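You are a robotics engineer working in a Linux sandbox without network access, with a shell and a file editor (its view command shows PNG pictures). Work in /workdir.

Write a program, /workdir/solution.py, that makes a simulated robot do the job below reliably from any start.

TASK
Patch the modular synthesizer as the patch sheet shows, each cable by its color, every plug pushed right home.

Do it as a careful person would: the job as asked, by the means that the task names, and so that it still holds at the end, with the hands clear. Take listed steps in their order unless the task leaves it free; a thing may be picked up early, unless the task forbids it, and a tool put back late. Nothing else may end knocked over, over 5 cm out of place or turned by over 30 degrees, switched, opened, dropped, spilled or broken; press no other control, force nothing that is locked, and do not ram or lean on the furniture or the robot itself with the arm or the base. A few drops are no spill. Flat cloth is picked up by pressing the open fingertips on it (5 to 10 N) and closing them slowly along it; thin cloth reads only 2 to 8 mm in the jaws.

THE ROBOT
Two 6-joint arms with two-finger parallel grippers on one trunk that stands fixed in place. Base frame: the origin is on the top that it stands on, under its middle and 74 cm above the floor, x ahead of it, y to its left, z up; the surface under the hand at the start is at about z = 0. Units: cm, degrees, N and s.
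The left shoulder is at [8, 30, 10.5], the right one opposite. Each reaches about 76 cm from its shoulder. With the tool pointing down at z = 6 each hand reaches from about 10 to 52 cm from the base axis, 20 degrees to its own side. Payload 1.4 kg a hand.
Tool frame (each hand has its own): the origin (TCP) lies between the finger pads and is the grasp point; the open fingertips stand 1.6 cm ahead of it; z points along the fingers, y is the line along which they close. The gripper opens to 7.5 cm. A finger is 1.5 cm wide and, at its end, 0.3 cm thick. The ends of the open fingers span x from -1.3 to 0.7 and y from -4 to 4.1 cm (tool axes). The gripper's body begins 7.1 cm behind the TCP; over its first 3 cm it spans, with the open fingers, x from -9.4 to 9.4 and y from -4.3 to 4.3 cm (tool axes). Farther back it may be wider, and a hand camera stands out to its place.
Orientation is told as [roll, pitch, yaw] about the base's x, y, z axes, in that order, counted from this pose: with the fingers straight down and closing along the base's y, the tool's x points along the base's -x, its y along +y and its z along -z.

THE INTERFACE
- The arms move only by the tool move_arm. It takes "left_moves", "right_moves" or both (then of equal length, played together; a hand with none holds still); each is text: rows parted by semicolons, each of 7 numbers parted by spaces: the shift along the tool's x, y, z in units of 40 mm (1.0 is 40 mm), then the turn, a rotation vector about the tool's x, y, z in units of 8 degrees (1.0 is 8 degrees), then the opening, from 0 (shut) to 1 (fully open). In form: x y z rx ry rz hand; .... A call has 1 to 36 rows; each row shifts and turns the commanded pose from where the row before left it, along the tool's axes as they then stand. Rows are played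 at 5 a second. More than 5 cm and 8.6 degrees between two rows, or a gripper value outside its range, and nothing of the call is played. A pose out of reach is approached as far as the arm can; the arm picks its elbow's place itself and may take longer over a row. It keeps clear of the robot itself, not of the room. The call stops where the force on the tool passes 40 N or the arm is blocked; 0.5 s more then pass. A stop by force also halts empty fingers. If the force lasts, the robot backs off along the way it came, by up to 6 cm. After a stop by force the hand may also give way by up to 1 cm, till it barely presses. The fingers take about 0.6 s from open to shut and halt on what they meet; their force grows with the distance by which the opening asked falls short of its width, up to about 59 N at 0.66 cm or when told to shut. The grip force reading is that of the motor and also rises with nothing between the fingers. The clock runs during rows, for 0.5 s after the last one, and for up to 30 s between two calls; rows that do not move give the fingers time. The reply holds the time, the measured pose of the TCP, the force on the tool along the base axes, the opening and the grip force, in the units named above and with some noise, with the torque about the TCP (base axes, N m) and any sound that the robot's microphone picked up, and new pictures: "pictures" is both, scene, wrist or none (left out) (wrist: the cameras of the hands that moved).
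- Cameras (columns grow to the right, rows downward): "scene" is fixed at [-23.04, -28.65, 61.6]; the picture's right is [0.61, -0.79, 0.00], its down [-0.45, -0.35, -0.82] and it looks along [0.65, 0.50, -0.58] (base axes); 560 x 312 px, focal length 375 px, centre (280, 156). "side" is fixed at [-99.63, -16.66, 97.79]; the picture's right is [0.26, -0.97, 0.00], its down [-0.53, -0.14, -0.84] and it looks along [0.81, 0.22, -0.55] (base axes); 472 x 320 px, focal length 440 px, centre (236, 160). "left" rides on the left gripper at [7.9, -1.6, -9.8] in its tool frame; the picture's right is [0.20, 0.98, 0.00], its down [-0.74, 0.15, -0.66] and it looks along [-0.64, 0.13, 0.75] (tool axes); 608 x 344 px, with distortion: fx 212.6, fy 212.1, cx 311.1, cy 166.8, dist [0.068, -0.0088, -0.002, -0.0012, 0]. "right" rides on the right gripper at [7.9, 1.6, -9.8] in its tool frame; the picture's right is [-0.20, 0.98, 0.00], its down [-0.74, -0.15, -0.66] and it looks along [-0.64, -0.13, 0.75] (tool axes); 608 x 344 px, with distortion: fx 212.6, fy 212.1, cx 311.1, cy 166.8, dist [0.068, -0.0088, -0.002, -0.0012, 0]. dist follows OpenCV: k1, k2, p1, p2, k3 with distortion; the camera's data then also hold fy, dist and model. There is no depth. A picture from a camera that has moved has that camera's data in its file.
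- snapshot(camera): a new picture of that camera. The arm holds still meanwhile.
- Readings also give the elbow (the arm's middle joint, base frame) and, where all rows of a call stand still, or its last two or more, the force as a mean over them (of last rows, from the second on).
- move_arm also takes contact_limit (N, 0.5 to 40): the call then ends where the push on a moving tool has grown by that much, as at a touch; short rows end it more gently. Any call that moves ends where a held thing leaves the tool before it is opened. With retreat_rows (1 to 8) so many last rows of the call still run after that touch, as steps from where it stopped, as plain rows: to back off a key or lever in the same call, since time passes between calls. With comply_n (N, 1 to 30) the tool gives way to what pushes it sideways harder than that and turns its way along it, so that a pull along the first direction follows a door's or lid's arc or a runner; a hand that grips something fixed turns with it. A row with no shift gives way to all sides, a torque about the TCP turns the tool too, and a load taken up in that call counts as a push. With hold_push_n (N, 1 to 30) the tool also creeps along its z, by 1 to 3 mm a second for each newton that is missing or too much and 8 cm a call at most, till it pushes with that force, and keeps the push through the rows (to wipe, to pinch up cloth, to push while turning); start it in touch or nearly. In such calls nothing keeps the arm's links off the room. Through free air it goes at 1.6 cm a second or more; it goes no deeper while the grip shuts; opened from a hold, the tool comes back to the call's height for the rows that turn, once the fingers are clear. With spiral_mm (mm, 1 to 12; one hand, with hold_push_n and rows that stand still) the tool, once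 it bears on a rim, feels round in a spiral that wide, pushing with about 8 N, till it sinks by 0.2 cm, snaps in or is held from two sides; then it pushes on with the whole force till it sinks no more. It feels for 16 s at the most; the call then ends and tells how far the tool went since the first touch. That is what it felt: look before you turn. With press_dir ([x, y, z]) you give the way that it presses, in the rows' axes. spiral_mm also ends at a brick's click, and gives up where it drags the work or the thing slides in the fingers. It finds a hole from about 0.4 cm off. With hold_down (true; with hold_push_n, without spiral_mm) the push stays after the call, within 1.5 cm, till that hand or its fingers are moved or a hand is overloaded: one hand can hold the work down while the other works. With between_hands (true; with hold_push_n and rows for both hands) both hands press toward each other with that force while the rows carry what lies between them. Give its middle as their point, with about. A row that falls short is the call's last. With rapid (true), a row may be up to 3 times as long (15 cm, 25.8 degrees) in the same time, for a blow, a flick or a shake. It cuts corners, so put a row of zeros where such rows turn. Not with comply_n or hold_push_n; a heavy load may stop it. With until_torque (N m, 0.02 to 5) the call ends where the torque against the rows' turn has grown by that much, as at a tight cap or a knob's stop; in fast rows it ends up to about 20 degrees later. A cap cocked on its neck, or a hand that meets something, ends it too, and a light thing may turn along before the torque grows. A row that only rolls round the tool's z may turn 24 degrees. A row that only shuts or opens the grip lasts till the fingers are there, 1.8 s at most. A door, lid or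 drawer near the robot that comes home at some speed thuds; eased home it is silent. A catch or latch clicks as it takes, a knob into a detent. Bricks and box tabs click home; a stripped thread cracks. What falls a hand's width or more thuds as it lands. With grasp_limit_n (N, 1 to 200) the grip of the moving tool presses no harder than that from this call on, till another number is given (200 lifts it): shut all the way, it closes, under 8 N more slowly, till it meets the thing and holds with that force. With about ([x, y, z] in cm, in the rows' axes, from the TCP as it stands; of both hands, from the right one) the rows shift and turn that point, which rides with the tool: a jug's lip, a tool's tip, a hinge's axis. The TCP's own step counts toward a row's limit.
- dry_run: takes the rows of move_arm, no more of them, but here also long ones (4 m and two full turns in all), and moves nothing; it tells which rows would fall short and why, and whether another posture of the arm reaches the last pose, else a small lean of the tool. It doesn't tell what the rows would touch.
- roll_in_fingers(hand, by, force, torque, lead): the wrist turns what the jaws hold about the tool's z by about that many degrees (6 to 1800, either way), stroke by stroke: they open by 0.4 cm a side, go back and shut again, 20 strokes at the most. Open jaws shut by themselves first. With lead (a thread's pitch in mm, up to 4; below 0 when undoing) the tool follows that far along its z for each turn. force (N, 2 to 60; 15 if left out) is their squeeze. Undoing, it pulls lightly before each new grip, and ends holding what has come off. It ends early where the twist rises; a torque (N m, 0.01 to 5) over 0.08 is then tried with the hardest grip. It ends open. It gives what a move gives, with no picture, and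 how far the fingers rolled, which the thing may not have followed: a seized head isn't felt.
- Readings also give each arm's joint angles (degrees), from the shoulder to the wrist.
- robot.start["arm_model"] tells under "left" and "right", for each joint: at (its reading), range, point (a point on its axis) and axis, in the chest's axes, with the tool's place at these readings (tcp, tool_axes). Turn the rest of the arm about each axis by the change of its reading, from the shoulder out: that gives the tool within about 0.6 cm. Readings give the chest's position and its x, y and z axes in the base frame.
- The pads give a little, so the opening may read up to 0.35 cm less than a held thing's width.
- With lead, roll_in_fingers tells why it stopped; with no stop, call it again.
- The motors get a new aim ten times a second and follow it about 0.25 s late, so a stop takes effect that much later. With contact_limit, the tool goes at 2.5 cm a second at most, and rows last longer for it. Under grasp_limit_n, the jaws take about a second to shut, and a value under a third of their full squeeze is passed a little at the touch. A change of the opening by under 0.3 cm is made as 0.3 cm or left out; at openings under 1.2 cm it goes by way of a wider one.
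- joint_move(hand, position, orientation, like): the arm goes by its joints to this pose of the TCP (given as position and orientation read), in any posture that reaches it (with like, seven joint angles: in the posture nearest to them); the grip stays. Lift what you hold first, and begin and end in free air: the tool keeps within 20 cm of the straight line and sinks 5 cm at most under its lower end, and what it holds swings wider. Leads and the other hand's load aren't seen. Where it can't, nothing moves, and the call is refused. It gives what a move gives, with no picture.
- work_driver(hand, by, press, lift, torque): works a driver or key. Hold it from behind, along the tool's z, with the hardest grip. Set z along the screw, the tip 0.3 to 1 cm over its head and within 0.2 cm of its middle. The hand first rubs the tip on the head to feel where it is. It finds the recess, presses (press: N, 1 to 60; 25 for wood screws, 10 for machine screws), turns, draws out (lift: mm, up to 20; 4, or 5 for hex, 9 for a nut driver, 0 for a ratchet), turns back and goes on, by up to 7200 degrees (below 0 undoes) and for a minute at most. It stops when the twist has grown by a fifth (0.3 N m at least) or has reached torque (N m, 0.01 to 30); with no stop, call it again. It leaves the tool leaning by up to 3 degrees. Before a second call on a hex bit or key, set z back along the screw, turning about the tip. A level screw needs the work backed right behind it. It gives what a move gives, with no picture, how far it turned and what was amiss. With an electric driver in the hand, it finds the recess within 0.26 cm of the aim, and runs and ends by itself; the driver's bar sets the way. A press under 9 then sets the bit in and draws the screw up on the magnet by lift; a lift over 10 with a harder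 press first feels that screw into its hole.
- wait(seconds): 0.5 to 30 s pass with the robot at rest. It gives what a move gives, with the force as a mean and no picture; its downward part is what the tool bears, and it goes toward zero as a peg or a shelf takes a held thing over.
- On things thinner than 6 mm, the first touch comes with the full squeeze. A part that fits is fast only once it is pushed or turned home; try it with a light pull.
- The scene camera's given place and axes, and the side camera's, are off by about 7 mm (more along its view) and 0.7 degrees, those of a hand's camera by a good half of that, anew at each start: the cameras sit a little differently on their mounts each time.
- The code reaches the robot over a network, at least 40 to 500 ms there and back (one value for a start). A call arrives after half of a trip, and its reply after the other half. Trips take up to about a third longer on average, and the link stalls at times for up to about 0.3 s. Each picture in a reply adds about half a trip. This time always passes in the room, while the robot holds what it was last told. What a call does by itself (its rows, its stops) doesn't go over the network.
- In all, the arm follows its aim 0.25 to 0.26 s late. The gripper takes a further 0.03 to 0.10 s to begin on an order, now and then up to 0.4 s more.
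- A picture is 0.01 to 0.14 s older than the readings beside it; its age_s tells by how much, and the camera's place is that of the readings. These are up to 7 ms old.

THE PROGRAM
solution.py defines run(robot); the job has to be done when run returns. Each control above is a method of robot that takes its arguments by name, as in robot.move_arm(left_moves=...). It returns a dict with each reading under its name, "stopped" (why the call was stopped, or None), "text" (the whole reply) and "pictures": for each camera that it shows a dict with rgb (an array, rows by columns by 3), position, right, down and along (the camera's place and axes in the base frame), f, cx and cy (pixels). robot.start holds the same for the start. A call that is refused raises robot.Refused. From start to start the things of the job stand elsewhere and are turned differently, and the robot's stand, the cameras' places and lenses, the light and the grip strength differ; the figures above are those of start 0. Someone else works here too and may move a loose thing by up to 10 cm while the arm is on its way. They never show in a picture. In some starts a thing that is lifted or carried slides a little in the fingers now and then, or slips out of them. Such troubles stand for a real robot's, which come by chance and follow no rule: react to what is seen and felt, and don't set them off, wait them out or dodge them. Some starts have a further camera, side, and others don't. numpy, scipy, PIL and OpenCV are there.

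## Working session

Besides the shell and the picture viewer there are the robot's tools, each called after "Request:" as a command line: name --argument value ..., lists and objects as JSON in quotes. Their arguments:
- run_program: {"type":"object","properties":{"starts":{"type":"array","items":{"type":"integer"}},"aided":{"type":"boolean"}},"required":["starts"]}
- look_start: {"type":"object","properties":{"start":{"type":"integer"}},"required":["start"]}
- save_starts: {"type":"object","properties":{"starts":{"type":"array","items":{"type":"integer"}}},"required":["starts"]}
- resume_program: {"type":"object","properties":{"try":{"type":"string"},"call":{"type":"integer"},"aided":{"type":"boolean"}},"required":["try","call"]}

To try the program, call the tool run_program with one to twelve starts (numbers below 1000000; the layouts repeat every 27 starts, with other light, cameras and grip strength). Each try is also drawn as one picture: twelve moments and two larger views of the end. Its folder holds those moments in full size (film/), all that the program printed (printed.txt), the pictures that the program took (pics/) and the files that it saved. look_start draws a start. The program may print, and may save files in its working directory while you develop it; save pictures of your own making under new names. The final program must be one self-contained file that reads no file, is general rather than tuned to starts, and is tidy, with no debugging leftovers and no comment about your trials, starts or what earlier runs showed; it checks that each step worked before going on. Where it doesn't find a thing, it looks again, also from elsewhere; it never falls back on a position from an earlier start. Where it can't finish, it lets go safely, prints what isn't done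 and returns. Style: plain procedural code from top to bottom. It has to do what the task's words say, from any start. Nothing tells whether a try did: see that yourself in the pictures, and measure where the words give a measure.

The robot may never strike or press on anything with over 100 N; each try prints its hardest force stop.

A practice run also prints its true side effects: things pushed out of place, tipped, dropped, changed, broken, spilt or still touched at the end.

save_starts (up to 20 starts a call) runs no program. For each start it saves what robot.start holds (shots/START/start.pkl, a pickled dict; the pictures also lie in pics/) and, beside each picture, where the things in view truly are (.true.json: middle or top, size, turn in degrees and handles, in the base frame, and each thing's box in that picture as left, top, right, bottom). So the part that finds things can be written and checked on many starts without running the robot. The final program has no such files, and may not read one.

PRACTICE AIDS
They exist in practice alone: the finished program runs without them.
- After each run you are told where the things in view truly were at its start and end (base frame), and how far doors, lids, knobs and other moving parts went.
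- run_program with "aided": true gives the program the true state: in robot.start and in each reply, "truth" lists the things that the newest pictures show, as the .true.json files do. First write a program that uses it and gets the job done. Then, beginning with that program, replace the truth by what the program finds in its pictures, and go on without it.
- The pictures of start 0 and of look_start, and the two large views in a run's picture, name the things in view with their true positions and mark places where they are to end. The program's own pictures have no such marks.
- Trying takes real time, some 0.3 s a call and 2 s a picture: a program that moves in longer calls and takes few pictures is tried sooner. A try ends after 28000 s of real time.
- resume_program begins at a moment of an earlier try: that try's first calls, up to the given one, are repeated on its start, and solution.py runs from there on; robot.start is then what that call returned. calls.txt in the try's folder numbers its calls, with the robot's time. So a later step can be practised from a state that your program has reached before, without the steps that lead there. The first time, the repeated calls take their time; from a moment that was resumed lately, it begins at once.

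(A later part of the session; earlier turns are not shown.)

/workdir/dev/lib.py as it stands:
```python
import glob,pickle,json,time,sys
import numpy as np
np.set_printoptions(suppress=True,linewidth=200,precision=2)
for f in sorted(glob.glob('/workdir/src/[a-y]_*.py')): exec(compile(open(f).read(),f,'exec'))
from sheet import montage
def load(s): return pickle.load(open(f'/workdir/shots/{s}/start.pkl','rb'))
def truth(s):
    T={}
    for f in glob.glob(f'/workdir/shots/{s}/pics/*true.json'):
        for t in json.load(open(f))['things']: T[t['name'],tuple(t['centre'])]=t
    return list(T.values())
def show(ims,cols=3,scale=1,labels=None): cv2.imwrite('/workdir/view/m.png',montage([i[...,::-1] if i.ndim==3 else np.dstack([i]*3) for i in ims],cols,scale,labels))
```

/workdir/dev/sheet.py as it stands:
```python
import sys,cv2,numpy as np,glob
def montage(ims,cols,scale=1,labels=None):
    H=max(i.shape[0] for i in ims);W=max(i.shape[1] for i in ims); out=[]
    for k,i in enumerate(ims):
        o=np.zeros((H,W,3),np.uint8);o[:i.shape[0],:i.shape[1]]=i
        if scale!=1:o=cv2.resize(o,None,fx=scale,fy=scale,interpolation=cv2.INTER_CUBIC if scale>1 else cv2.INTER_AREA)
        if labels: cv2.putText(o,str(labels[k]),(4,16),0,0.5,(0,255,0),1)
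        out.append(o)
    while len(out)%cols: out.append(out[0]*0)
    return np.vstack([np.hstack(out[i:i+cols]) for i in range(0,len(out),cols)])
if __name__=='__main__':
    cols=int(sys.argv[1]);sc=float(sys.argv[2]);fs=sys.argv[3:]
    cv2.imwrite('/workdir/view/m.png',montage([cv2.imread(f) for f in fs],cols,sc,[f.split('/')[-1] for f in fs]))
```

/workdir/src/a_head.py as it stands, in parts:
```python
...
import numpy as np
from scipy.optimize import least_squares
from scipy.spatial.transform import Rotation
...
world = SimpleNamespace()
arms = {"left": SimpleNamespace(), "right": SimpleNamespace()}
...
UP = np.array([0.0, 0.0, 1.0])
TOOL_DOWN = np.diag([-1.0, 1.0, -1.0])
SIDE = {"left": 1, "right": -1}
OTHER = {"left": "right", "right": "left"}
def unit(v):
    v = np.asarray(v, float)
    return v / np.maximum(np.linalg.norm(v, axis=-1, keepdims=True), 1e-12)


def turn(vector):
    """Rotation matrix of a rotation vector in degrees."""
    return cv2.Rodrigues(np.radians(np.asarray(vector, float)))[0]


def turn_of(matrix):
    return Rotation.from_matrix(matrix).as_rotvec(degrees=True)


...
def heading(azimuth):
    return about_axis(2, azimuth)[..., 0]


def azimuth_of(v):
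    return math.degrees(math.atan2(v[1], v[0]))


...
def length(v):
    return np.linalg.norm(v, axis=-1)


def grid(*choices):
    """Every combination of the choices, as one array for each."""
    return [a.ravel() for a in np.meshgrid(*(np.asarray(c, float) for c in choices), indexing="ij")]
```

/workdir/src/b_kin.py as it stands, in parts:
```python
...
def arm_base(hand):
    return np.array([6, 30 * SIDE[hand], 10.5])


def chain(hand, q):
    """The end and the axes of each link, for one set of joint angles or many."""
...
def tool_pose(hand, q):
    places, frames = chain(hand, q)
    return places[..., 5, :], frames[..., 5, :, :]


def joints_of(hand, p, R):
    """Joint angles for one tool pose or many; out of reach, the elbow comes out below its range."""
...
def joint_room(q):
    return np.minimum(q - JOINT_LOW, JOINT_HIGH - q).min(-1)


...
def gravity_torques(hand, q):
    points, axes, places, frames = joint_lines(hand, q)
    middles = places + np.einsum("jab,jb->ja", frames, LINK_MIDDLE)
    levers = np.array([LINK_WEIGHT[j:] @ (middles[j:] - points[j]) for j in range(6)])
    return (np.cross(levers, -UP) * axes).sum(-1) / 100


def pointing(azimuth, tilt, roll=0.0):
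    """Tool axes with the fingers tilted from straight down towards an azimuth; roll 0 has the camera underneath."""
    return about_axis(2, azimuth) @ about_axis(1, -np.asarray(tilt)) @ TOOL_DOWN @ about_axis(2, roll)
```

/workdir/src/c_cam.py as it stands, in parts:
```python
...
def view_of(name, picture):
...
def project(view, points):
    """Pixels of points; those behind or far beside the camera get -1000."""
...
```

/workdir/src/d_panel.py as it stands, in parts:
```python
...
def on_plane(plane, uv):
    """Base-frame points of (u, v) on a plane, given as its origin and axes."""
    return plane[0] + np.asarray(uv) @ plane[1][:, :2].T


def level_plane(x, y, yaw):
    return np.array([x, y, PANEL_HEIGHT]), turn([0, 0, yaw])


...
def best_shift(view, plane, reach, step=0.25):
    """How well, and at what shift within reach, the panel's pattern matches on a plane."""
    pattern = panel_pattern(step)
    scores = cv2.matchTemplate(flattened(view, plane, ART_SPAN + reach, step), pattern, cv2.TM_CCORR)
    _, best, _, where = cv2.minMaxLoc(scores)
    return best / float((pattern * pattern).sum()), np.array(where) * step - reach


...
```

View /workdir/view/m.png

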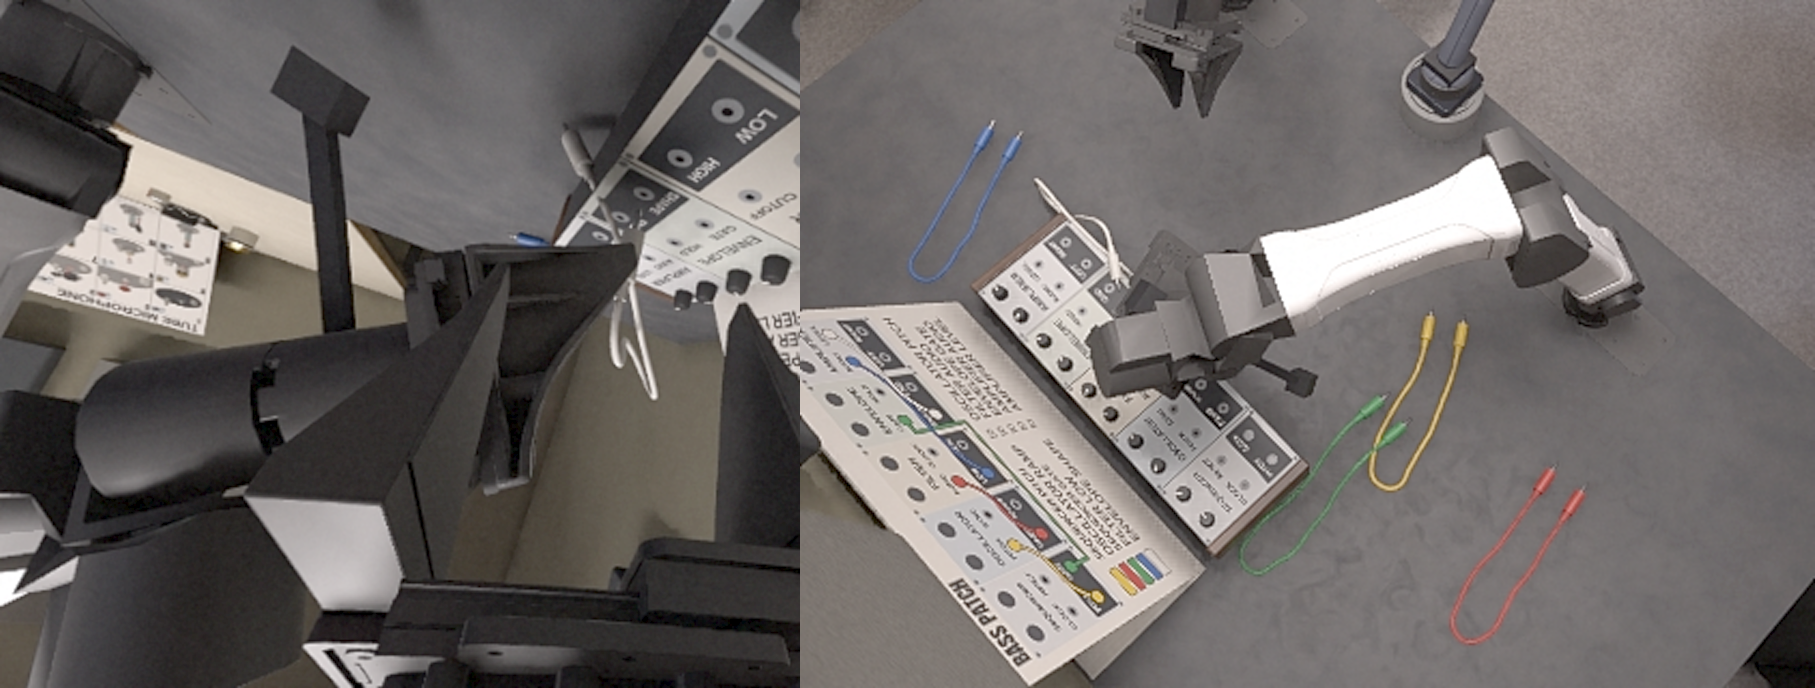

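```bash
cd /workdir && cat > src/e_room.py <<'E'
# ---------------------------------------------------------------- keeping clear of things

# A finger's sections in tool axes: z, the x of its rear edge, its thickness.
FINGER = ((1.5, -0.3, 0.25), (0.7, -1.5, 0.4), (-0.3, -2.3, 0.55), (-1.4, -3.1, 0.75), (-3.2, -4.3, 1.55), (-5.3, -5.5, 2.4))
FINGER_FRONT = 0.35
FULL_GAP = 7.5
# Balls around the arm's links: the link, a place in its axes counted from its end, a radius with some to spare.
ARM_BALLS = np.array([(1, 0, 0, -13, 5), (1, 0, 0, 0, 5.5), (2, 0, 0, -24, 5), (2, 0, 0, -16, 4.5), (2, 0, 0, -8, 4.5),
                      (2, 0, 0, 0, 5), (3, 0, 0, 0, 4.2), (3, -5.5, 0, 0, 4.2)])


@lru_cache(maxsize=64)
def hand_balls(hand, gap):
    """Balls (x, y, z, radius) in tool axes that stand for the fingers and for the rest of the hand."""
    fingers = [(x, side * (gap + thick) / 2, z - min(thick / 2, 0.2), thick / 2) for z, rear, thick in FINGER
               for x in (FINGER_FRONT - thick / 2, rear + thick / 2) for side in (1, -1)]
    body = [(x, y, -8.3, 2.1) for x in (-7.6, -4.2, -0.8) for y in (-2.7, 0, 2.7)]
    body += [(-9.1, y, -6.9, 0.8) for y in (-3.6, 0, 3.6)] + [(-4.4, 0, -12.3, 3.8)]
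    camera = [(x, -1.6 * SIDE[hand] * x / 8.5, -10.9, r) for x, r in ((1.5, 1.1), (3.5, 1.1), (5.5, 1.1), (8.5, 2.0))]
    return np.array(fingers), np.array(body + camera)


def robot_balls(hand, q, gap):
    """Centres and radii of the balls of a hand and its arm, the fingers' first."""
    places, frames = chain(hand, q)
    own = np.vstack(hand_balls(hand, gap))
    links = ARM_BALLS[:, 0].astype(int)
    on_hand = places[..., 5:, :] + own[:, :3] @ np.swapaxes(frames[..., 5, :, :], -1, -2)
    on_arm = places[..., links, :] + np.einsum("...kab,kb->...ka", frames[..., links, :, :], ARM_BALLS[:, 1:4])
    return np.concatenate([on_hand, on_arm], -2).astype(np.float32), np.r_[own[:, 3], ARM_BALLS[:, 4]].astype(np.float32)


def box_distance(local, low, high):
    excess = [np.maximum(low[k] - local[..., k], local[..., k] - high[k]) for k in range(3)]
    outside = np.sqrt(sum(np.maximum(e, 0) ** 2 for e in excess))
    return outside + np.minimum(np.maximum(np.maximum(excess[0], excess[1]), excess[2]), 0)


def rod_distance(points, start, end):
    offsets, way = points - np.float32(start), np.float32(end) - np.float32(start)
    along, span = offsets @ way, float(way @ way) + 1e-9
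    share = np.clip(along / span, 0, 1)
    return np.sqrt(np.maximum(np.einsum("...a,...a", offsets, offsets) - share * (2 * along - share * span), 0))


def in_axes(plane, points):
    return (points - np.float32(plane[0])) @ np.float32(plane[1])


def synth_distance(points):
    local = in_axes(world.panel, points)
    return np.minimum(box_distance(local, (-20.3, -6.8, -9), (20.3, 6.8, 0)), box_distance(local, (-18, 4.1, -9), (18, 5.9, 1.5)))


def room_distance(points):
    """Distance to the synthesizer, the sheet and wall behind it, and the robot's pole."""
    local = in_axes(world.room, points)
    leaning = (np.float32([[1, 0, 0], [0, 0.857, -0.515], [0, 0.515, 0.857]]) @ (local - np.float32([0, 7.5, -5]))[..., None])[..., 0]
    return np.minimum.reduce([synth_distance(points), 21 - local[..., 1],
                              box_distance(leaning, (-24, 0, -10), (24, 30, 32)),
                              rod_distance(points, (0, 0, 0), (0, 0, 7)) - 5.2,
                              rod_distance(points, (0, 0, 7), (-13, 0, 60)) - 3.5])


def other_arm_rods(hand):
    other = OTHER[hand]
    places, frames = chain(other, arms[other].q)
    tool = places[5] + np.array([[-1, 0, -1], [-4.4, 0, -8], [8.5, 0, -10.7]]) @ frames[5].T
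    return [(arm_base(other) * [1, 1, 0], arm_base(other), 7), (places[0], places[1], 7), (places[1], places[2], 9),
            (places[2], tool[1], 10), (tool[1], tool[0], 7.5), (tool[1], tool[2], 4)]


def clearance(hand, q, gap, rods=(), on_table=False):
    """The least distance of the arm to anything, for one posture or many; rods are further obstacles."""
    centres, radii = robot_balls(hand, q, gap)
    fingers = len(hand_balls(hand, gap)[0])
    height = centres[..., 2].copy()
    height[..., :fingers] += 9 * on_table
    distance = np.minimum(room_distance(centres), height)
    for start, end, radius in [*other_arm_rods(hand), *rods]:
        distance = np.minimum(distance, rod_distance(centres, start, end) - radius)
    distance -= radii
    outer = slice(0, -len(ARM_BALLS))
    own_base = rod_distance(centres[..., outer, :], arm_base(hand) * [1, 1, 0], arm_base(hand) + UP * 3) - 7 - radii[outer]
    return np.minimum(distance.min(-1), own_base.min(-1))


def among_cords(hand, q):
    """How deep the hand is in the space where cords lie or arch over the panel."""
    p = tool_pose(hand, q)[0]
    depth = 12 + 10 * (arms[hand].held is not None) - p[..., 2]
    if world.filled:
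        depth = np.maximum(depth, -box_distance(in_axes(world.panel, p), (-27, -16, -20), (27, 14, 18)))
    return np.maximum(depth, 0)


def effort(a, b):
    """The rows that a joint move takes, roughly."""
    return length((b - a) * [0.22, 0.2, 0.17, 0.12, 0.12, 0.12])


def between(a, b, count):
    return a + (b - a) * np.linspace(0, 1, count + 1)[1:, None]


def plan_path(hand, start, goal, gap):
    """Postures that lead from start to goal clear of everything and, where it can be done, of the cords."""
    ends = np.array([start, goal])
    rods = standing_rods()
    margins = np.minimum(clearance(hand, ends, gap, rods) - 0.4, 2.5)
    p, R = tool_pose(hand, ends)
    inward = unit((arm_base(hand) - p) * [1, 1, 0])
    raised = [joints_of(hand, p + UP * up + inward * back, R) for up, back in ((6, 0), (12, 0), (12, 8), (20, 4), (6, 10))]
    tucked = [ends * [1, 0, 0, 0, 0.5, 0.5] + [0, *bend, 0, 0] for bend in ((-15, 85, 75), (-35, 110, 60), (0, 60, 75))]
    strewn = world.dice.uniform(np.minimum(start, goal) - 35, np.maximum(start, goal) + 35, (30, 6))
    vias = np.clip(np.vstack([*raised, *tucked, strewn]), JOINT_LOW + 4, JOINT_HIGH - 4)
    nodes = np.vstack([ends, vias[clearance(hand, vias, gap, rods) > 2.5]])
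    steps = effort(nodes[:, None], nodes)
    sweep = nodes[:, None, None] + (nodes[None, :, None] - nodes[:, None, None]) * np.linspace(0.1, 0.9, 5)[:, None]
    costs = (steps + 0.01) * (1 + 0.35 * among_cords(hand, sweep).mean(-1)) + 1.5
    checked = set()
    while True:
        total, before = dijkstra(np.where(np.isinf(costs), 0, costs), indices=1, return_predecessors=True)
        if np.isinf(total[0]):
            return None
        route = [0]
        while route[-1] != 1:
            route.append(before[route[-1]])
        unchecked = [edge for edge in zip(route, route[1:]) if edge not in checked]
        if not unchecked:
            return list(nodes[route[1:]])
        a, b = unchecked[0]
        checked.add((a, b))
        path = between(nodes[a], nodes[b], int(steps[a, b] * 2.5) + 2)
        wanted = np.minimum(margins[:, None] + 0.5 * effort(ends[:, None], path), 2.5).min(0)
        if (clearance(hand, path, gap, rods) < wanted).any():
            costs[a, b] = costs[b, a] = np.inf


def jack_place(jack):
    return on_plane(world.panel, JACK_UV[jack])


def standing_rods(skip=None):
    """The plugs that stand in their jacks, as obstacles."""
    return [(jack_place(jack), jack_place(jack) + UP * 3.4, 0.6) for jack in world.filled if jack != skip]


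E
cat > src/f_move.py <<'E'
# ---------------------------------------------------------------- moving

FRICTION = np.array([0.4, 1.3, 1.0, 1.3, 1.3, 1.2])  # degrees by which a joint trails its aim, to begin with
FINE = np.array([0.04, 0.04, 0.05, 0.1, 0.1, 0.25])  # degrees within which a joint counts as there


def take_reply(reply):
    world.reply = reply
    for hand, arm in arms.items():
        R = Rotation.from_euler("xyz", reply[f"{hand}_orientation"], degrees=True).as_matrix() @ TOOL_DOWN
        arm.q = joints_of(hand, np.array(reply[f"{hand}_position"], float), R)
        arm.width = reply[f"{hand}_grip_width"]


def steps_between(hand, a, b, speed):
    """Postures from a to b, close enough for one row each."""
    count = 1
    while True:
        path = between(a, b, count)
        p, R = tool_pose(hand, np.vstack([a, path]))
        turned = length(turn_of(np.swapaxes(R[:-1], 1, 2) @ R[1:]))
        excess = max(length(np.diff(p, axis=0)).max() / 4.6, turned.max() / 8.2) / speed
        if excess <= 1:
            return list(path)
        count = max(count + 1, int(count * excess))


def play(hand, aims, speed=1.0, picture=False):
    """Commands the joints through aims; tells whether all of it was played."""
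    arm = arms[hand]
    aims = np.clip([arm.aim, *aims], JOINT_LOW - [0, 25, 0, 0, 6, 0], JOINT_HIGH + [0, 0, 0, 0, 6, 0])
    aims[0] = arm.aim
    path = [q for a, b in zip(aims, aims[1:]) for q in steps_between(hand, a, b, speed)] + [aims[-1]] * picture
    world.heard = ""
    while path:
        part, path = path[:36], path[36:]
        p, R = tool_pose(hand, np.array([arm.aim, *part]))
        shifts = np.einsum("nab,na->nb", R[:-1], np.diff(p, axis=0)) / 4
        turns = turn_of(np.swapaxes(R[:-1], 1, 2) @ R[1:]) / 8
        rows = "; ".join(" ".join(f"{x:.5f}" for x in (*s, *t, arm.gap / FULL_GAP)) for s, t in zip(shifts, turns))
        reply = world.robot.move_arm(**{f"{hand}_moves": rows}, pictures="wrist" if picture and not path else "none")
        take_reply(reply)
        world.heard += str(reply.get("heard") or "")
        arm.aim = part[-1]
        if reply["stopped"] or "out of reach" in reply["text"]:
            arm.aim, arm.in_step = arm.q, False
            return False
    return True


def get_in_step(hand):
    """After a stop the robot's commanded pose isn't known exactly; a joint move sets it anew."""
    arm = arms[hand]
    if not arm.in_step:
        q = np.clip(arm.q, JOINT_LOW + 1, JOINT_HIGH - 1)
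        p, R = tool_pose(hand, q)
        orientation = Rotation.from_matrix(R @ TOOL_DOWN).as_euler("xyz", degrees=True)
        try:
            take_reply(world.robot.joint_move(hand=hand, position=p.tolist(), orientation=orientation.tolist(),
                                              like=world.reply[f"{hand}_joint angles"]))
            arm.aim, arm.in_step = q, True
        except world.robot.Refused:
            pass


def follow(hand, path, speed=1.0, picture=False, learn=True):
    """Leads the joints' readings along path, with each aim ahead by what the joint's friction takes."""
    arm = arms[hand]
    aims, at, way, before = [arm.aim], arm.q, np.zeros(6), arm.q
    for q in path:
        moving = np.abs(q - at) > FINE
        way = np.where(moving, np.sign(q - at), way)
        lag = np.where(way > 0, arm.lag[1], arm.lag[0])
        if np.abs(q - at).max() > 4:
            aims.append(np.where(moving, at + lag, aims[-1]))
        aims.append(np.where(moving, q + lag, aims[-1]))
        before, at = np.where(moving, at, before), np.where(moving, q, at)
    start = arm.q
    if not play(hand, aims[1:], speed, picture):
        raise RuntimeError("the arm was stopped")
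    if learn:
        stuck = np.abs(arm.q - start) < 0.03
        lag = np.where(stuck, arm.aim - at + way * np.maximum(np.abs(at - start), 0.1 * FRICTION), arm.aim - arm.q)
        for side, sign in enumerate((-1, 1)):
            arm.lag[side] = np.where(way == sign, sign * np.clip(sign * lag, -FRICTION, 3 * FRICTION), arm.lag[side])


def settle(hand, goal, slack=1.0, tries=4):
    """Brings the joints' readings to goal."""
    for _ in range(tries):
        if (np.abs(goal - arms[hand].q) < 1.5 * slack * FINE).all():
            break
        follow(hand, [goal])


def grip(hand, gap):
    arms[hand].gap = gap
    play(hand, [arms[hand].aim])


def travel(hand, goal, picture=False):
    """Goes to a true posture through free air."""
    arm = arms[hand]
    get_in_step(hand)
    for _ in range(3):
        path = plan_path(hand, true_joints(hand), goal, round(arm.width, 1))
        if path:
            return follow(hand, [as_read(hand, q) for q in path], picture=picture)
    raise RuntimeError("found no free way")


E
sed -i 's/^from scipy.optimize import least_squares/from scipy.optimize import least_squares\nfrom scipy.sparse.csgraph import dijkstra/' src/a_head.py
python3 - <<'E'
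import pickle,numpy as np
from scipy.spatial.transform import Rotation as Rot
np.set_printoptions(precision=3,suppress=True)
for s in range(0,12):
    st=pickle.load(open(f'/workdir/shots/{s}/start.pkl','rb'))
    for h in ('left',):
        R=Rot.from_euler('xyz',st[h+'_orientation'],degrees=True).as_matrix()@np.diag([-1,1,-1]); P=st['pictures'][h]
        print(s,R.T@(P['position']-st[h+'_position']),R.T@P['along'],R.T@P['right'],P['f'],P['cx'],P['cy'],P['rgb'].shape,P['dist'][:2], {n:p['rgb'].shape[:2] for n,p in st['pictures'].items() if n in('scene','side')})
E
```

```text
0 [ 7.834 -1.667 -9.832] [-0.643  0.133  0.755] [ 0.203  0.979 -0.   ] 212.6 311.1 166.8 (344, 608, 3) [ 0.068 -0.009] {'scene': (312, 560), 'side': (320, 472)}
1 [ 7.835 -1.717 -9.83 ] [-0.644  0.133  0.754] [0.203 0.979 0.001] 212.6 311.1 166.8 (344, 608, 3) [ 0.068 -0.009] {'scene': (312, 560), 'side': (320, 472)}
2 [ 7.86  -1.673 -9.858] [-0.642  0.133  0.755] [ 0.203  0.979 -0.   ] 212.6 311.1 166.8 (344, 608, 3) [ 0.068 -0.009] {'scene': (312, 560), 'side': (320, 472)}
3 [ 7.837 -1.703 -9.835] [-0.643  0.133  0.754] [0.203 0.979 0.   ] 212.6 311.1 166.8 (344, 608, 3) [ 0.068 -0.009] {'scene': (312, 560), 'side': (320, 472)}
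4 [ 7.911 -1.652 -9.851] [-0.642  0.133  0.755] [0.204 0.979 0.001] 212.6 311.1 166.8 (344, 608, 3) [ 0.068 -0.009] {'scene': (312, 560), 'side': (320, 472)}
5 [ 7.833 -1.653 -9.832] [-0.643  0.133  0.754] [0.203 0.979 0.001] 212.6 311.1 166.8 (344, 608, 3) [ 0.068 -0.009] {'scene': (312, 560), 'side': (320, 472)}
6 [ 7.822 -1.624 -9.827] [-0.643  0.135  0.754] [ 0.203  0.979 -0.002] 212.6 311.1 166.8 (344, 608, 3) [ 0.068 -0.009] {'scene': (312, 560), 'side': (320, 472)}
7 [ 7.9   -1.609 -9.846] [-0.643  0.133  0.754] [ 0.203  0.979 -0.   ] 212.6 311.1 166.8 (344, 608, 3) [ 0.068 -0.009] {'scene': (312, 560), 'side': (320, 472)}
8 [ 7.875 -1.611 -9.85 ] [-0.643  0.133  0.754] [ 0.202  0.979 -0.001] 212.6 311.1 166.8 (344, 608, 3) [ 0.068 -0.009] {'scene': (312, 560), 'side': (320, 472)}
9 [ 7.9   -1.662 -9.829] [-0.642  0.133  0.755] [0.203 0.979 0.001] 212.6 311.1 166.8 (344, 608, 3) [ 0.068 -0.009] {'scene': (312, 560), 'side': (320, 472)}
10 [ 7.847 -1.665 -9.817] [-0.643  0.133  0.754] [0.203 0.979 0.   ] 212.6 311.1 166.8 (344, 608, 3) [ 0.068 -0.009] {'scene': (312, 560), 'side': (320, 472)}
11 [ 7.856 -1.671 -9.845] [-0.644  0.134  0.753] [ 0.203  0.979 -0.001] 212.6 311.1 166.8 (344, 608, 3) [ 0.068 -0.009] {'scene': (312, 560), 'side': (320, 472)}
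```

```bash
cd /workdir && cat > src/g_calib.py <<'E'
# ---------------------------------------------------------------- calibration
# A Kalman filter holds the panel's x, y and yaw and, for each arm, how the truth differs from the readings:
# for each joint an offset, its give under load, its backlash and a passing error; then the camera's mount.

STATES = {"left": np.arange(3, 33), "right": np.arange(33, 63)}
PASSING = np.array([0.25, 0.15, 0.15, 0.3, 0.5, 0.5])
ARM_DOUBT = np.r_[[2.0] * 6, 0.02, 0.1, 0.1, 0.4, 0.4, 0.4, [0.5] * 6, PASSING, [0.25] * 3, [0.3] * 3]


def set_state(state):
    world.state = state
    world.panel = level_plane(*state[:3])


def joint_terms(hand, q):
    load = gravity_torques(hand, q)
    return np.hstack([np.eye(6), np.diag(load), np.diag(np.tanh(load / 0.15)), np.eye(6)])


def joint_errors(hand, q):
    return joint_terms(hand, q) @ world.state[STATES[hand][:24]]


def true_joints(hand):
    return arms[hand].q + joint_errors(hand, arms[hand].q)


def as_read(hand, q):
    return q - joint_errors(hand, q - joint_errors(hand, q))


def mount_of(hand, change=0):
    """The hand camera's place and axes in tool axes."""
    change = world.state[STATES[hand][24:]] + change
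    p, R = arms[hand].mount
    return p + change[:3], turn(change[3:]) @ R


def camera_at(hand, q, change=0):
    p, R = tool_pose(hand, q)
    place, axes = mount_of(hand, change)
    return {"p": p + R @ place, "R": R @ axes}


def forget_passing(hand, travelled):
    kept = np.ones(len(world.state))
    kept[STATES[hand][18:24]] = np.exp(-travelled / 6 - travelled.sum() / 60)
    fresh = np.zeros(len(kept))
    fresh[STATES[hand][18:24]] = PASSING ** 2
    world.doubt = world.doubt * np.outer(kept, kept) + np.diag(fresh * (1 - kept ** 2))
    set_state(world.state * kept)


def learn_from(hand, view):
    """Updates the filter with the panel's marks in a hand camera's view."""
    points, pixels = view["marks"]
    local = (points - world.panel[0]) @ world.panel[1]
    terms = joint_terms(hand, arms[hand].q)
    spread = np.zeros((15, len(world.state)))
    spread[:3, :3] = np.eye(3)
    spread[3:9, STATES[hand][:24]] = terms
    spread[9:, STATES[hand][24:]] = np.eye(6)

    def expected(change):
        camera = camera_at(hand, true_joints(hand) + change[3:9], change[9:])
        return project(dict(view, **camera), on_plane(level_plane(*(world.state[:3] + change[:3])), local[:, :2])).ravel()

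    prior = world.state
    for _ in range(3):
        now = expected(np.zeros(15))
        slopes = np.column_stack([(expected(step) - now) / 0.01 for step in np.eye(15) * 0.01]) @ spread
        gain = np.linalg.solve(slopes @ world.doubt @ slopes.T + 0.4 ** 2 * np.eye(len(now)), slopes @ world.doubt).T
        set_state(prior + gain @ (pixels.ravel() - now + slopes @ (world.state - prior)))
    world.doubt = world.doubt - gain @ slopes @ world.doubt
    world.doubt = (world.doubt + world.doubt.T) / 2


# ---------------------------------------------------------------- looking

def hand_outline(hand, view, width):
    """Where in its own camera's picture the hand is not."""
    own = dict(view, **dict(zip("pR", mount_of(hand))))
    free = np.ones(view["grey"].shape, np.uint8)
    shapes = [[(x, y, z) for x in (-4, 1.2) for y in np.linspace(-4.7, 4.7, 7) for z in (-6.0, -8.5)]]
    for side, (near, far) in product((1, -1), zip(FINGER, FINGER[1:] + ((-6.9, -5.5, 2.4),))):
        shapes.append([(x, side * (width / 2 + y), z) for z, rear, thick in (near, far) for x in (FINGER_FRONT, rear) for y in (0, thick)])
    for shape in shapes:
        cv2.fillConvexPoly(free, cv2.convexHull(np.round(project(own, shape)).astype(np.int32)), 0)
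    return cv2.erode(free, np.ones((5, 5), np.uint8))


def hand_view(hand, fresh=False):
    """What the hand's camera shows now, from where the filter believes it to be."""
    if fresh or hand not in world.reply["pictures"]:
        take_reply(world.robot.snapshot(camera=hand))
    view = dict(view_of(hand, world.reply["pictures"][hand]), **camera_at(hand, true_joints(hand)))
    view["free"] = hand_outline(hand, view, arms[hand].width)
    return view


def find_panel(view):
    """The panel's x, y and yaw, searched for all over the table, and how well it matches there."""
    matches = [(*best_shift(view, level_plane(45, -8, yaw), 35, 0.5), yaw) for yaw in range(-165, -14, 3)]
    score, shift, yaw = max(matches, key=lambda match: match[0])
    return score, np.r_[on_plane(level_plane(45, -8, yaw), shift)[:2], yaw]


def look_postures(hand, target, distances, elevations):
    """Postures from which the hand's camera has the target in the free part of its picture."""
    bearing = azimuth_of(target - arm_base(hand))
    distance, elevation, azimuth, spin = grid(distances, elevations, bearing + np.arange(0, 360, 30), np.arange(0, 360, 30))
    sight = pointing(azimuth, 90 - elevation, spin)
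    R = sight @ turn([0, 18, 0])
    place = target - sight[..., 2] * distance[:, None]
    q = joints_of(hand, place - R @ mount_of(hand)[0], R)
    fit = np.flatnonzero(joint_room(q) > 8)
    fit = fit[clearance(hand, q[fit], round(arms[hand].width, 1), standing_rods()) > 3]
    return q[fit], place[fit]


def park(hand):
    """Folds an arm away from the work."""
    yaw, shoulder, elbow, pitch = grid(np.arange(-30, 131, 15) * SIDE[hand], (-45, -25), (80, 110), (40, 75))
    q = np.column_stack([yaw, shoulder, elbow, pitch, 0 * yaw, 0 * yaw])
    away = np.minimum(length(tool_pose(hand, q)[0] - world.panel[0]), 70) - 0.1 * np.abs(yaw)
    score = away - 10 * np.maximum(4 - clearance(hand, q, round(arms[hand].width, 1)), 0) - among_cords(hand, q)
    travel(hand, q[np.argmax(score)])
    arms[hand].parked = True


E
python3 - <<'E'
import re
s=open('/workdir/src/f_move.py').read()
s=s.replace('''        arm.q = joints_of(hand, np.array(reply[f"{hand}_position"], float), R)
        arm.width = reply[f"{hand}_grip_width"]
''','''        q = joints_of(hand, np.array(reply[f"{hand}_position"], float), R)
        if arm.q is not None:
            forget_passing(hand, np.maximum(np.abs(q - arm.q) - 0.1, 0))
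        arm.q, arm.width = q, reply[f"{hand}_grip_width"]
''')
s=s.replace("aims, at, way, before = [arm.aim], arm.q, np.zeros(6), arm.q","aims, at, way = [arm.aim], arm.q, np.zeros(6)").replace("before, at = np.where(moving, at, before), np.where(moving, q, at)","at = np.where(moving, q, at)")
open('/workdir/src/f_move.py','w').write(s)
E
cat > src/x_start.py <<'E'
# ---------------------------------------------------------------- the job

def begin(robot):
    """Takes stock of the robot and finds the panel in the fixed cameras' pictures."""
    world.robot, world.dice, world.filled = robot, np.random.default_rng(1), {}
    for arm in arms.values():
        arm.q, arm.held, arm.parked, arm.in_step = None, None, False, True
        arm.lag = np.array([-FRICTION, FRICTION])
    take_reply(robot.start)
    for hand, arm in arms.items():
        p, R = tool_pose(hand, arm.q)
        view = view_of(hand, robot.start["pictures"][hand])
        arm.mount = (view["p"] - p) @ R, R.T @ view["R"]
        arm.aim, arm.gap = arm.q, min(arm.width, FULL_GAP)
    fixed = [view_of(name, picture) for name, picture in robot.start["pictures"].items() if name not in arms]
    _, place = max((find_panel(view) for view in fixed), key=lambda match: match[0])
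    set_state(np.r_[place, np.zeros(60)])
    world.doubt = np.diag(np.r_[4, 4, 3, ARM_DOUBT, ARM_DOUBT] ** 2)
    world.room = world.panel


E
cat > dev/wrap.py <<'E'

# ======== dev wrapper
import pickle as _pk, time as _tm, traceback as _tb, os as _os
np.set_printoptions(suppress=True, precision=2, linewidth=200)
_LOG = []
_OUT = [None]
def note(*a):
    if _OUT[0] is None: _OUT[0] = open('notes.txt', 'w')
    print(f'[{sum(1 for e in _LOG if e[0] == "call")} t{world.reply["clock"]:.0f}]', *a, file=_OUT[0], flush=True)
def keep(tag, **k): _LOG.append(('keep', tag, k))
class _Proxy:
    def __init__(s, r): s.r = r; s.start = r.start; s.Refused = r.Refused; _LOG.append(('start', r.start))
    def __getattr__(s, n):
        def f(**k):
            try: r = getattr(s.r, n)(**k)
            except s.r.Refused as e:
                _LOG.append(('call', n, k, {'refused': str(e)})); note('REFUSED', n, e); raise
            c = dict(r); c['pictures'] = {a: {x: y for x, y in p.items() if x != 'rgb'} for a, p in r.get('pictures', {}).items()}
            if not c['pictures']: c.pop('truth', None)
            _LOG.append(('call', n, k, c))
            if r.get('stopped') or 'out of reach' in r['text']: note('STOP', r['stopped'], [l for l in r['text'].split('\n') if 'out of reach' in l])
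            if r.get('heard'): note('heard', r['heard'])
            return r
        return f
def dump(): _pk.dump(_LOG, open('log.pkl', 'wb'))
_run = run
def run(robot):
    t = _tm.process_time()
    try: _run(_Proxy(robot))
    except Exception:
        note(_tb.format_exc()); print(_tb.format_exc()[-600:])
    dump(); print('cpu', round(_tm.process_time() - t), 'calls', sum(1 for e in _LOG if e[0] == 'call'))
E
cat > dev/build.py <<'E'
import sys,glob
parts=[open(f).read() for f in sorted(glob.glob('/workdir/src/[a-y]_*.py'))]
main=sys.argv[1] if len(sys.argv)>1 else 'final'
if main=='final': txt=''.join(parts)+open('/workdir/src/z_run.py').read()
else: txt=''.join(parts)+open(main).read()+open('/workdir/dev/wrap.py').read()+''.join(open(f).read() for f in sys.argv[2:])
open('/workdir/solution.py','w').write(txt.rstrip()+'\n'); compile(txt,'s','exec'); print(len(txt.split('\n')),'lines')
E
cat > dev/x1.py <<'E'
def run(robot):
    begin(robot)
    order=sorted(arms,key=lambda h:length(arm_base(h)-world.panel[0]))
    park(order[1])
    for hand,n in zip(order,(36,16)):
        for k in range(n):
            for _ in range(20):
                target=on_plane(world.panel,[world.dice.uniform(-14,14),-2])
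                q,pl=look_postures(hand,target,[world.dice.uniform(17,32) if k>2 else 30],[world.dice.uniform(25,85) if k>2 else 60])
                if len(q): break
            else: continue
            ok=clearance(hand,q,7.5)>4.5
            if not ok.any(): continue
            q=q[ok]; i=np.argmin(effort(q,arms[hand].q)*(0.3 if k>2 else 5)+world.dice.uniform(0,10,len(q)))
            try:
                travel(hand,q[i],picture=True)
                keep('view',hand=hand,q=arms[hand].q,goal=q[i],aim=arms[hand].aim,lag=arms[hand].lag.copy())
                note(hand,'travel miss',arms[hand].q-q[i])
                if k%3==0:
                    goal=arms[hand].q+world.dice.normal(0,0.7,6)
                    for j in range(4):
                        follow(hand,[goal]); note('   settle',arms[hand].q-goal)
                        if (np.abs(arms[hand].q-goal)<1.5*FINE).all(): break
                    hand_view(hand); keep('view',hand=hand,q=arms[hand].q,goal=goal,aim=arms[hand].aim,lag=arms[hand].lag.copy())
            except RuntimeError as e: note('ERR',e)
        note(hand,'lag',arms[hand].lag.ravel())
        park(hand)
E
cat > dev/fake.py <<'E'
# kinematic stand-in for dry checks
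class Fake:
    class Refused(Exception): pass
    def __init__(s,st):
        s.start=st; s.P={h:(np.array(st[h+'_position']),Rotation.from_euler('xyz',st[h+'_orientation'],degrees=True).as_matrix()@TOOL_DOWN) for h in arms}; s.w={h:7.49 for h in arms}; s.t=0; s.n=0
    def rep(s):
        r=dict(s.start); r['text']=''; r['clock']=s.t; s.n+=1
        for h,(p,R) in s.P.items():
            r[h+'_position']=p; r[h+'_orientation']=Rotation.from_matrix(R@TOOL_DOWN).as_euler('xyz',degrees=True); r[h+'_grip_width']=s.w[h]
        return r
    def snapshot(s,camera): return s.rep()
    def move_arm(s,pictures=None,**k):
        for a,t in k.items():
            h=a.split('_')[0]; p,R=s.P[h]; rows=t.split(';'); assert len(rows)<=36
            for row in rows:
                v=np.array(row.split(),float); assert length(v[:3])*4<=5 and length(v[3:6])*8<=8.6
                p,R=p+R@v[:3]*4,R@turn(v[3:6]*8); s.t+=.2; s.w[h]=v[6]*7.5
            s.P[h]=p,R; s.t+=.5
        return s.rep()
E
cat > dev/t9.py <<'E'
from lib import *
exec(open('/workdir/dev/fake.py').read()); exec(open('/workdir/dev/x1.py').read())
def note(*a):
    if a[0]=='ERR': print(a)
def keep(*a,**k): pass
for s in range(6):
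    t=time.time(); R=Fake(load(s)); run(R); print(s,R.t,R.n,time.time()-t,[arms[h].q for h in arms],[clearance(h,arms[h].q,7.5) for h in arms])
E
cd dev && python3 t9.py
```

```text
0 168.49999999999943 75 1.0093731880187988 [array([ 75., -25.,  80.,  40.,  -0.,   0.]), array([-165.01,  -26.15,   82.8 ,  228.35,    0.01, -180.  ])] [np.float32(12.552095), np.float32(5.4367647)]
1 171.29999999999905 73 0.9431755542755127 [array([ 164.95,  -26.15,   82.8 ,  228.35,    0.04, -179.99]), array([-75., -25.,  80.,  40.,   0.,   0.])] [np.float32(4.4414387), np.float32(12.552341)]
2 184.79999999999853 76 1.0044527053833008 [array([ 179.96,  -26.15,   82.8 ,  228.35,    0.04, -179.99]), array([-105.,  -25.,   80.,   40.,    0.,   -0.])] [np.float32(17.528196), np.float32(16.196024)]
3 166.09999999999914 71 0.9452621936798096 [array([ 149.96,  -26.15,   82.8 ,  228.35,    0.03, -179.99]), array([-75., -25.,  80.,  40.,  -0.,   0.])] [np.float32(5.467597), np.float32(12.55262)]
4 170.89999999999912 77 1.1079115867614746 [array([ 75., -25.,  80.,  40.,   0.,  -0.]), array([-150.  ,  -26.15,   82.8 ,  228.35,   -0.  ,  180.  ])] [np.float32(12.5529995), np.float32(3.0915954)]
5 170.99999999999926 76 0.9952402114868164 [array([-134.96,  -26.15,   82.8 ,  228.35,   -0.04,  179.99]), array([ 149.98,  -26.15,   82.8 ,  228.35,    0.02, -180.  ])] [np.float32(17.52808), np.float32(17.528051)]
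```

```bash
cd /workdir && python3 - <<'E'
s=open('/workdir/src/e_room.py').read()
s=s.replace('''    return np.minimum(distance.min(-1), own_base.min(-1))
''','''    wrist_out = ((centres[..., -2, :] - arm_base(hand)) * heading(q[..., 0])).sum(-1) - 4
    return np.minimum.reduce([distance.min(-1), own_base.min(-1), wrist_out])
''')
open('/workdir/src/e_room.py','w').write(s)
E
cd dev && python3 t9.py && cd .. && python3 dev/build.py dev/x1.py
```

```text
Traceback (most recent call last):
  File "/workdir/dev/t9.py", line 7, in <module>
    t=time.time(); R=Fake(load(s)); run(R); print(s,R.t,R.n,time.time()-t,[arms[h].q for h in arms],[clearance(h,arms[h].q,7.5) for h in arms])
                                    ~~~^^^
  File "<string>", line 4, in run
  File "/workdir/src/g_calib.py", line 127, in park
    travel(hand, q[np.argmax(score)])
    ~~~~~~^^^^^^^^^^^^^^^^^^^^^^^^^^^
  File "/workdir/src/f_move.py", line 111, in travel
    raise RuntimeError("found no free way")
RuntimeError: found no free way
```

```bash
cd /workdir && cat > dev/t10.py <<'E'
from lib import *
exec(open('/workdir/dev/fake.py').read())
for s in range(27):
    R=Fake(load(s)); begin(R); line=f'{s} yaw {world.state[2]:.0f} '
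    for h in arms:
        c,r=robot_balls(h,arms[h].q,7.5); v=(in_axes(world.room,c)[:,1]+r).max()
        line+=f'| {h} clear {clearance(h,arms[h].q,7.5):.1f} vmax {v:.1f} '
        q0=arms[h].q
        try: park(h); line+=f'{arms[h].q} {clearance(h,arms[h].q,7.5):.1f}'
        except RuntimeError as e: line+='FAIL'
    print(line)
E
cd dev; python3 t10.py
```

```text
0 yaw -135 | left clear 7.7 vmax -3.9 [ 75.4 -26.3  81.   38.7  -1.3   1.2] 10.2| right clear -2.6 vmax 23.6 FAIL
1 yaw -39 | left clear -4.9 vmax 25.9 FAIL| right clear 10.7 vmax -8.9 [-75.4 -26.3  81.   38.7   1.3  -1.2] 10.2
2 yaw -84 | left clear 0.6 vmax 20.4 [ 15.4 -26.3  81.   38.7  -1.3   1.2] 10.2| right clear 5.4 vmax 14.4 [-105.4  -26.3   81.    38.7    1.3   -1.2] 10.2
3 yaw -42 | left clear -5.5 vmax 26.5 FAIL| right clear 7.2 vmax -3.5 [-75.4 -26.3  81.   38.7   1.3  -1.2] 10.2
4 yaw -141 | left clear 12.3 vmax -31.9 [ 75.4 -26.3  79.   38.7   1.3  -1.2] 9.6| right clear -7.4 vmax 28.4 [ 30.4 -46.3 109.   76.3   1.3  -1.2] 2.5
5 yaw -90 | left clear 5.3 vmax 4.5 [ 60.4 -26.3  81.   38.7  -1.3   1.2] 10.2| right clear 10.2 vmax 4.6 [-45.4 -26.3  81.   38.7   1.3  -1.2] 10.2
6 yaw -45 | left clear -4.4 vmax 25.4 FAIL| right clear 10.7 vmax -32.5 [-90.4  -26.3   79.    38.7    0.09   1.2 ] 9.6
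7 yaw -90 | left clear 9.0 vmax 4.5 [ 45.4 -26.3  81.   38.7  -1.3   1.2] 10.2| right clear 7.0 vmax 4.7 [-45.4 -26.3  81.   38.7   1.3  -1.2] 10.2
8 yaw -99 | left clear 9.9 vmax 1.1 [ 30.4 -26.3  81.   38.7  -1.3   1.2] 10.2| right clear 5.8 vmax 10.5 [-75.4 -26.3  81.   38.7   1.3  -1.2] 10.2
9 yaw -45 | left clear -1.5 vmax 22.5 FAIL| right clear 8.6 vmax -5.1 [-75.4 -26.3  81.   38.7   1.3  -1.2] 10.2
10 yaw -90 | left clear 10.0 vmax 7.5 [  0.4 -26.3  81.   38.7  -1.3   1.2] 10.2| right clear 5.8 vmax 7.7 [-105.4  -26.3   81.    38.7    1.3   -1.2] 10.2
11 yaw -135 | left clear 8.2 vmax -4.4 [ 75.4 -26.3  81.   38.7  -1.3   1.2] 10.2| right clear -2.1 vmax 23.1 FAIL
12 yaw -48 | left clear -1.9 vmax 22.9 [105.4 -46.3 111.   38.7   1.3   1.2] 5.7| right clear 9.0 vmax -5.0 [-75.4 -26.3  81.   38.7   1.3  -1.2] 10.2
13 yaw -45 | left clear -6.4 vmax 27.4 FAIL| right clear 10.6 vmax -30.5 [-90.4  -26.3   79.    38.7    0.04   1.2 ] 9.6
14 yaw -42 | left clear -3.6 vmax 24.6 FAIL| right clear 8.7 vmax -5.5 [-75.4  -26.3   81.    38.7    1.3   -0.25] 10.2
15 yaw -48 | left clear 0.9 vmax 20.1 [ 60.4 -46.3 111.   73.7  -1.3   1.2] 3.4| right clear 8.6 vmax -4.6 [-75.4 -26.3  81.   38.7   1.3  -1.2] 10.2
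16 yaw -45 | left clear -4.4 vmax 25.4 FAIL| right clear 10.7 vmax -32.5 [-90.4 -26.3  79.   38.7  -1.3   1.2] 9.6
17 yaw -51 | left clear 0.6 vmax 20.4 [ 74.6 -23.7  79.   76.3   1.3   1.2] 4.4| right clear 9.1 vmax -5.0 [-75.4 -26.3  81.   38.7   1.3  -1.2] 10.2
18 yaw -90 | left clear 10.1 vmax 5.4 [ 30.4 -26.3  81.   38.7  -1.3   1.2] 10.2| right clear 6.1 vmax 5.6 [-60.4 -26.3  81.   38.7   1.3  -1.2] 10.2
19 yaw -48 | left clear -0.9 vmax 21.9 [ 90.4 -23.7  79.   73.7   1.3  -1.2] 3.8| right clear 9.7 vmax -6.0 [-75.4 -26.3  81.   38.7   1.3  -1.2] 10.2
20 yaw -87 | left clear 9.9 vmax 7.5 [  0.4 -26.3  81.   38.7  -1.3   1.2] 10.2| right clear 6.4 vmax 4.5 [-90.4 -26.3  81.   38.7   1.3  -1.2] 10.2
21 yaw -87 | left clear 5.2 vmax 6.0 [ 60.4 -26.3  81.   38.7  -1.3   1.2] 10.2| right clear 10.7 vmax 3.1 [-45.4 -26.3  81.   38.7   1.3  -1.2] 10.2
22 yaw -45 | left clear -1.4 vmax 22.4 FAIL| right clear 8.7 vmax -5.1 [-75.4 -26.3  81.   38.7   1.3  -1.2] 10.2
23 yaw -135 | left clear 11.2 vmax -34.9 [ 75.4 -26.3  79.   38.7   1.3  -1.2] 9.6| right clear -2.0 vmax 23.0 FAIL
24 yaw -132 | left clear 12.1 vmax -30.7 [ 90.4  -26.3   79.    38.7   -0.07  -1.2 ] 9.6| right clear -4.9 vmax 25.9 FAIL
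25 yaw -90 | left clear 9.9 vmax 9.0 [  0.4 -26.3  81.   38.7  -1.3   1.2] 10.2| right clear 5.6 vmax 9.2 [-105.4  -26.3   81.    38.7    1.3   -1.2] 10.2
26 yaw -45 | left clear -2.8 vmax 23.8 FAIL| right clear 9.7 vmax -6.5 [-75.4 -26.3  81.   38.7   1.3  -1.2] 10.2
```

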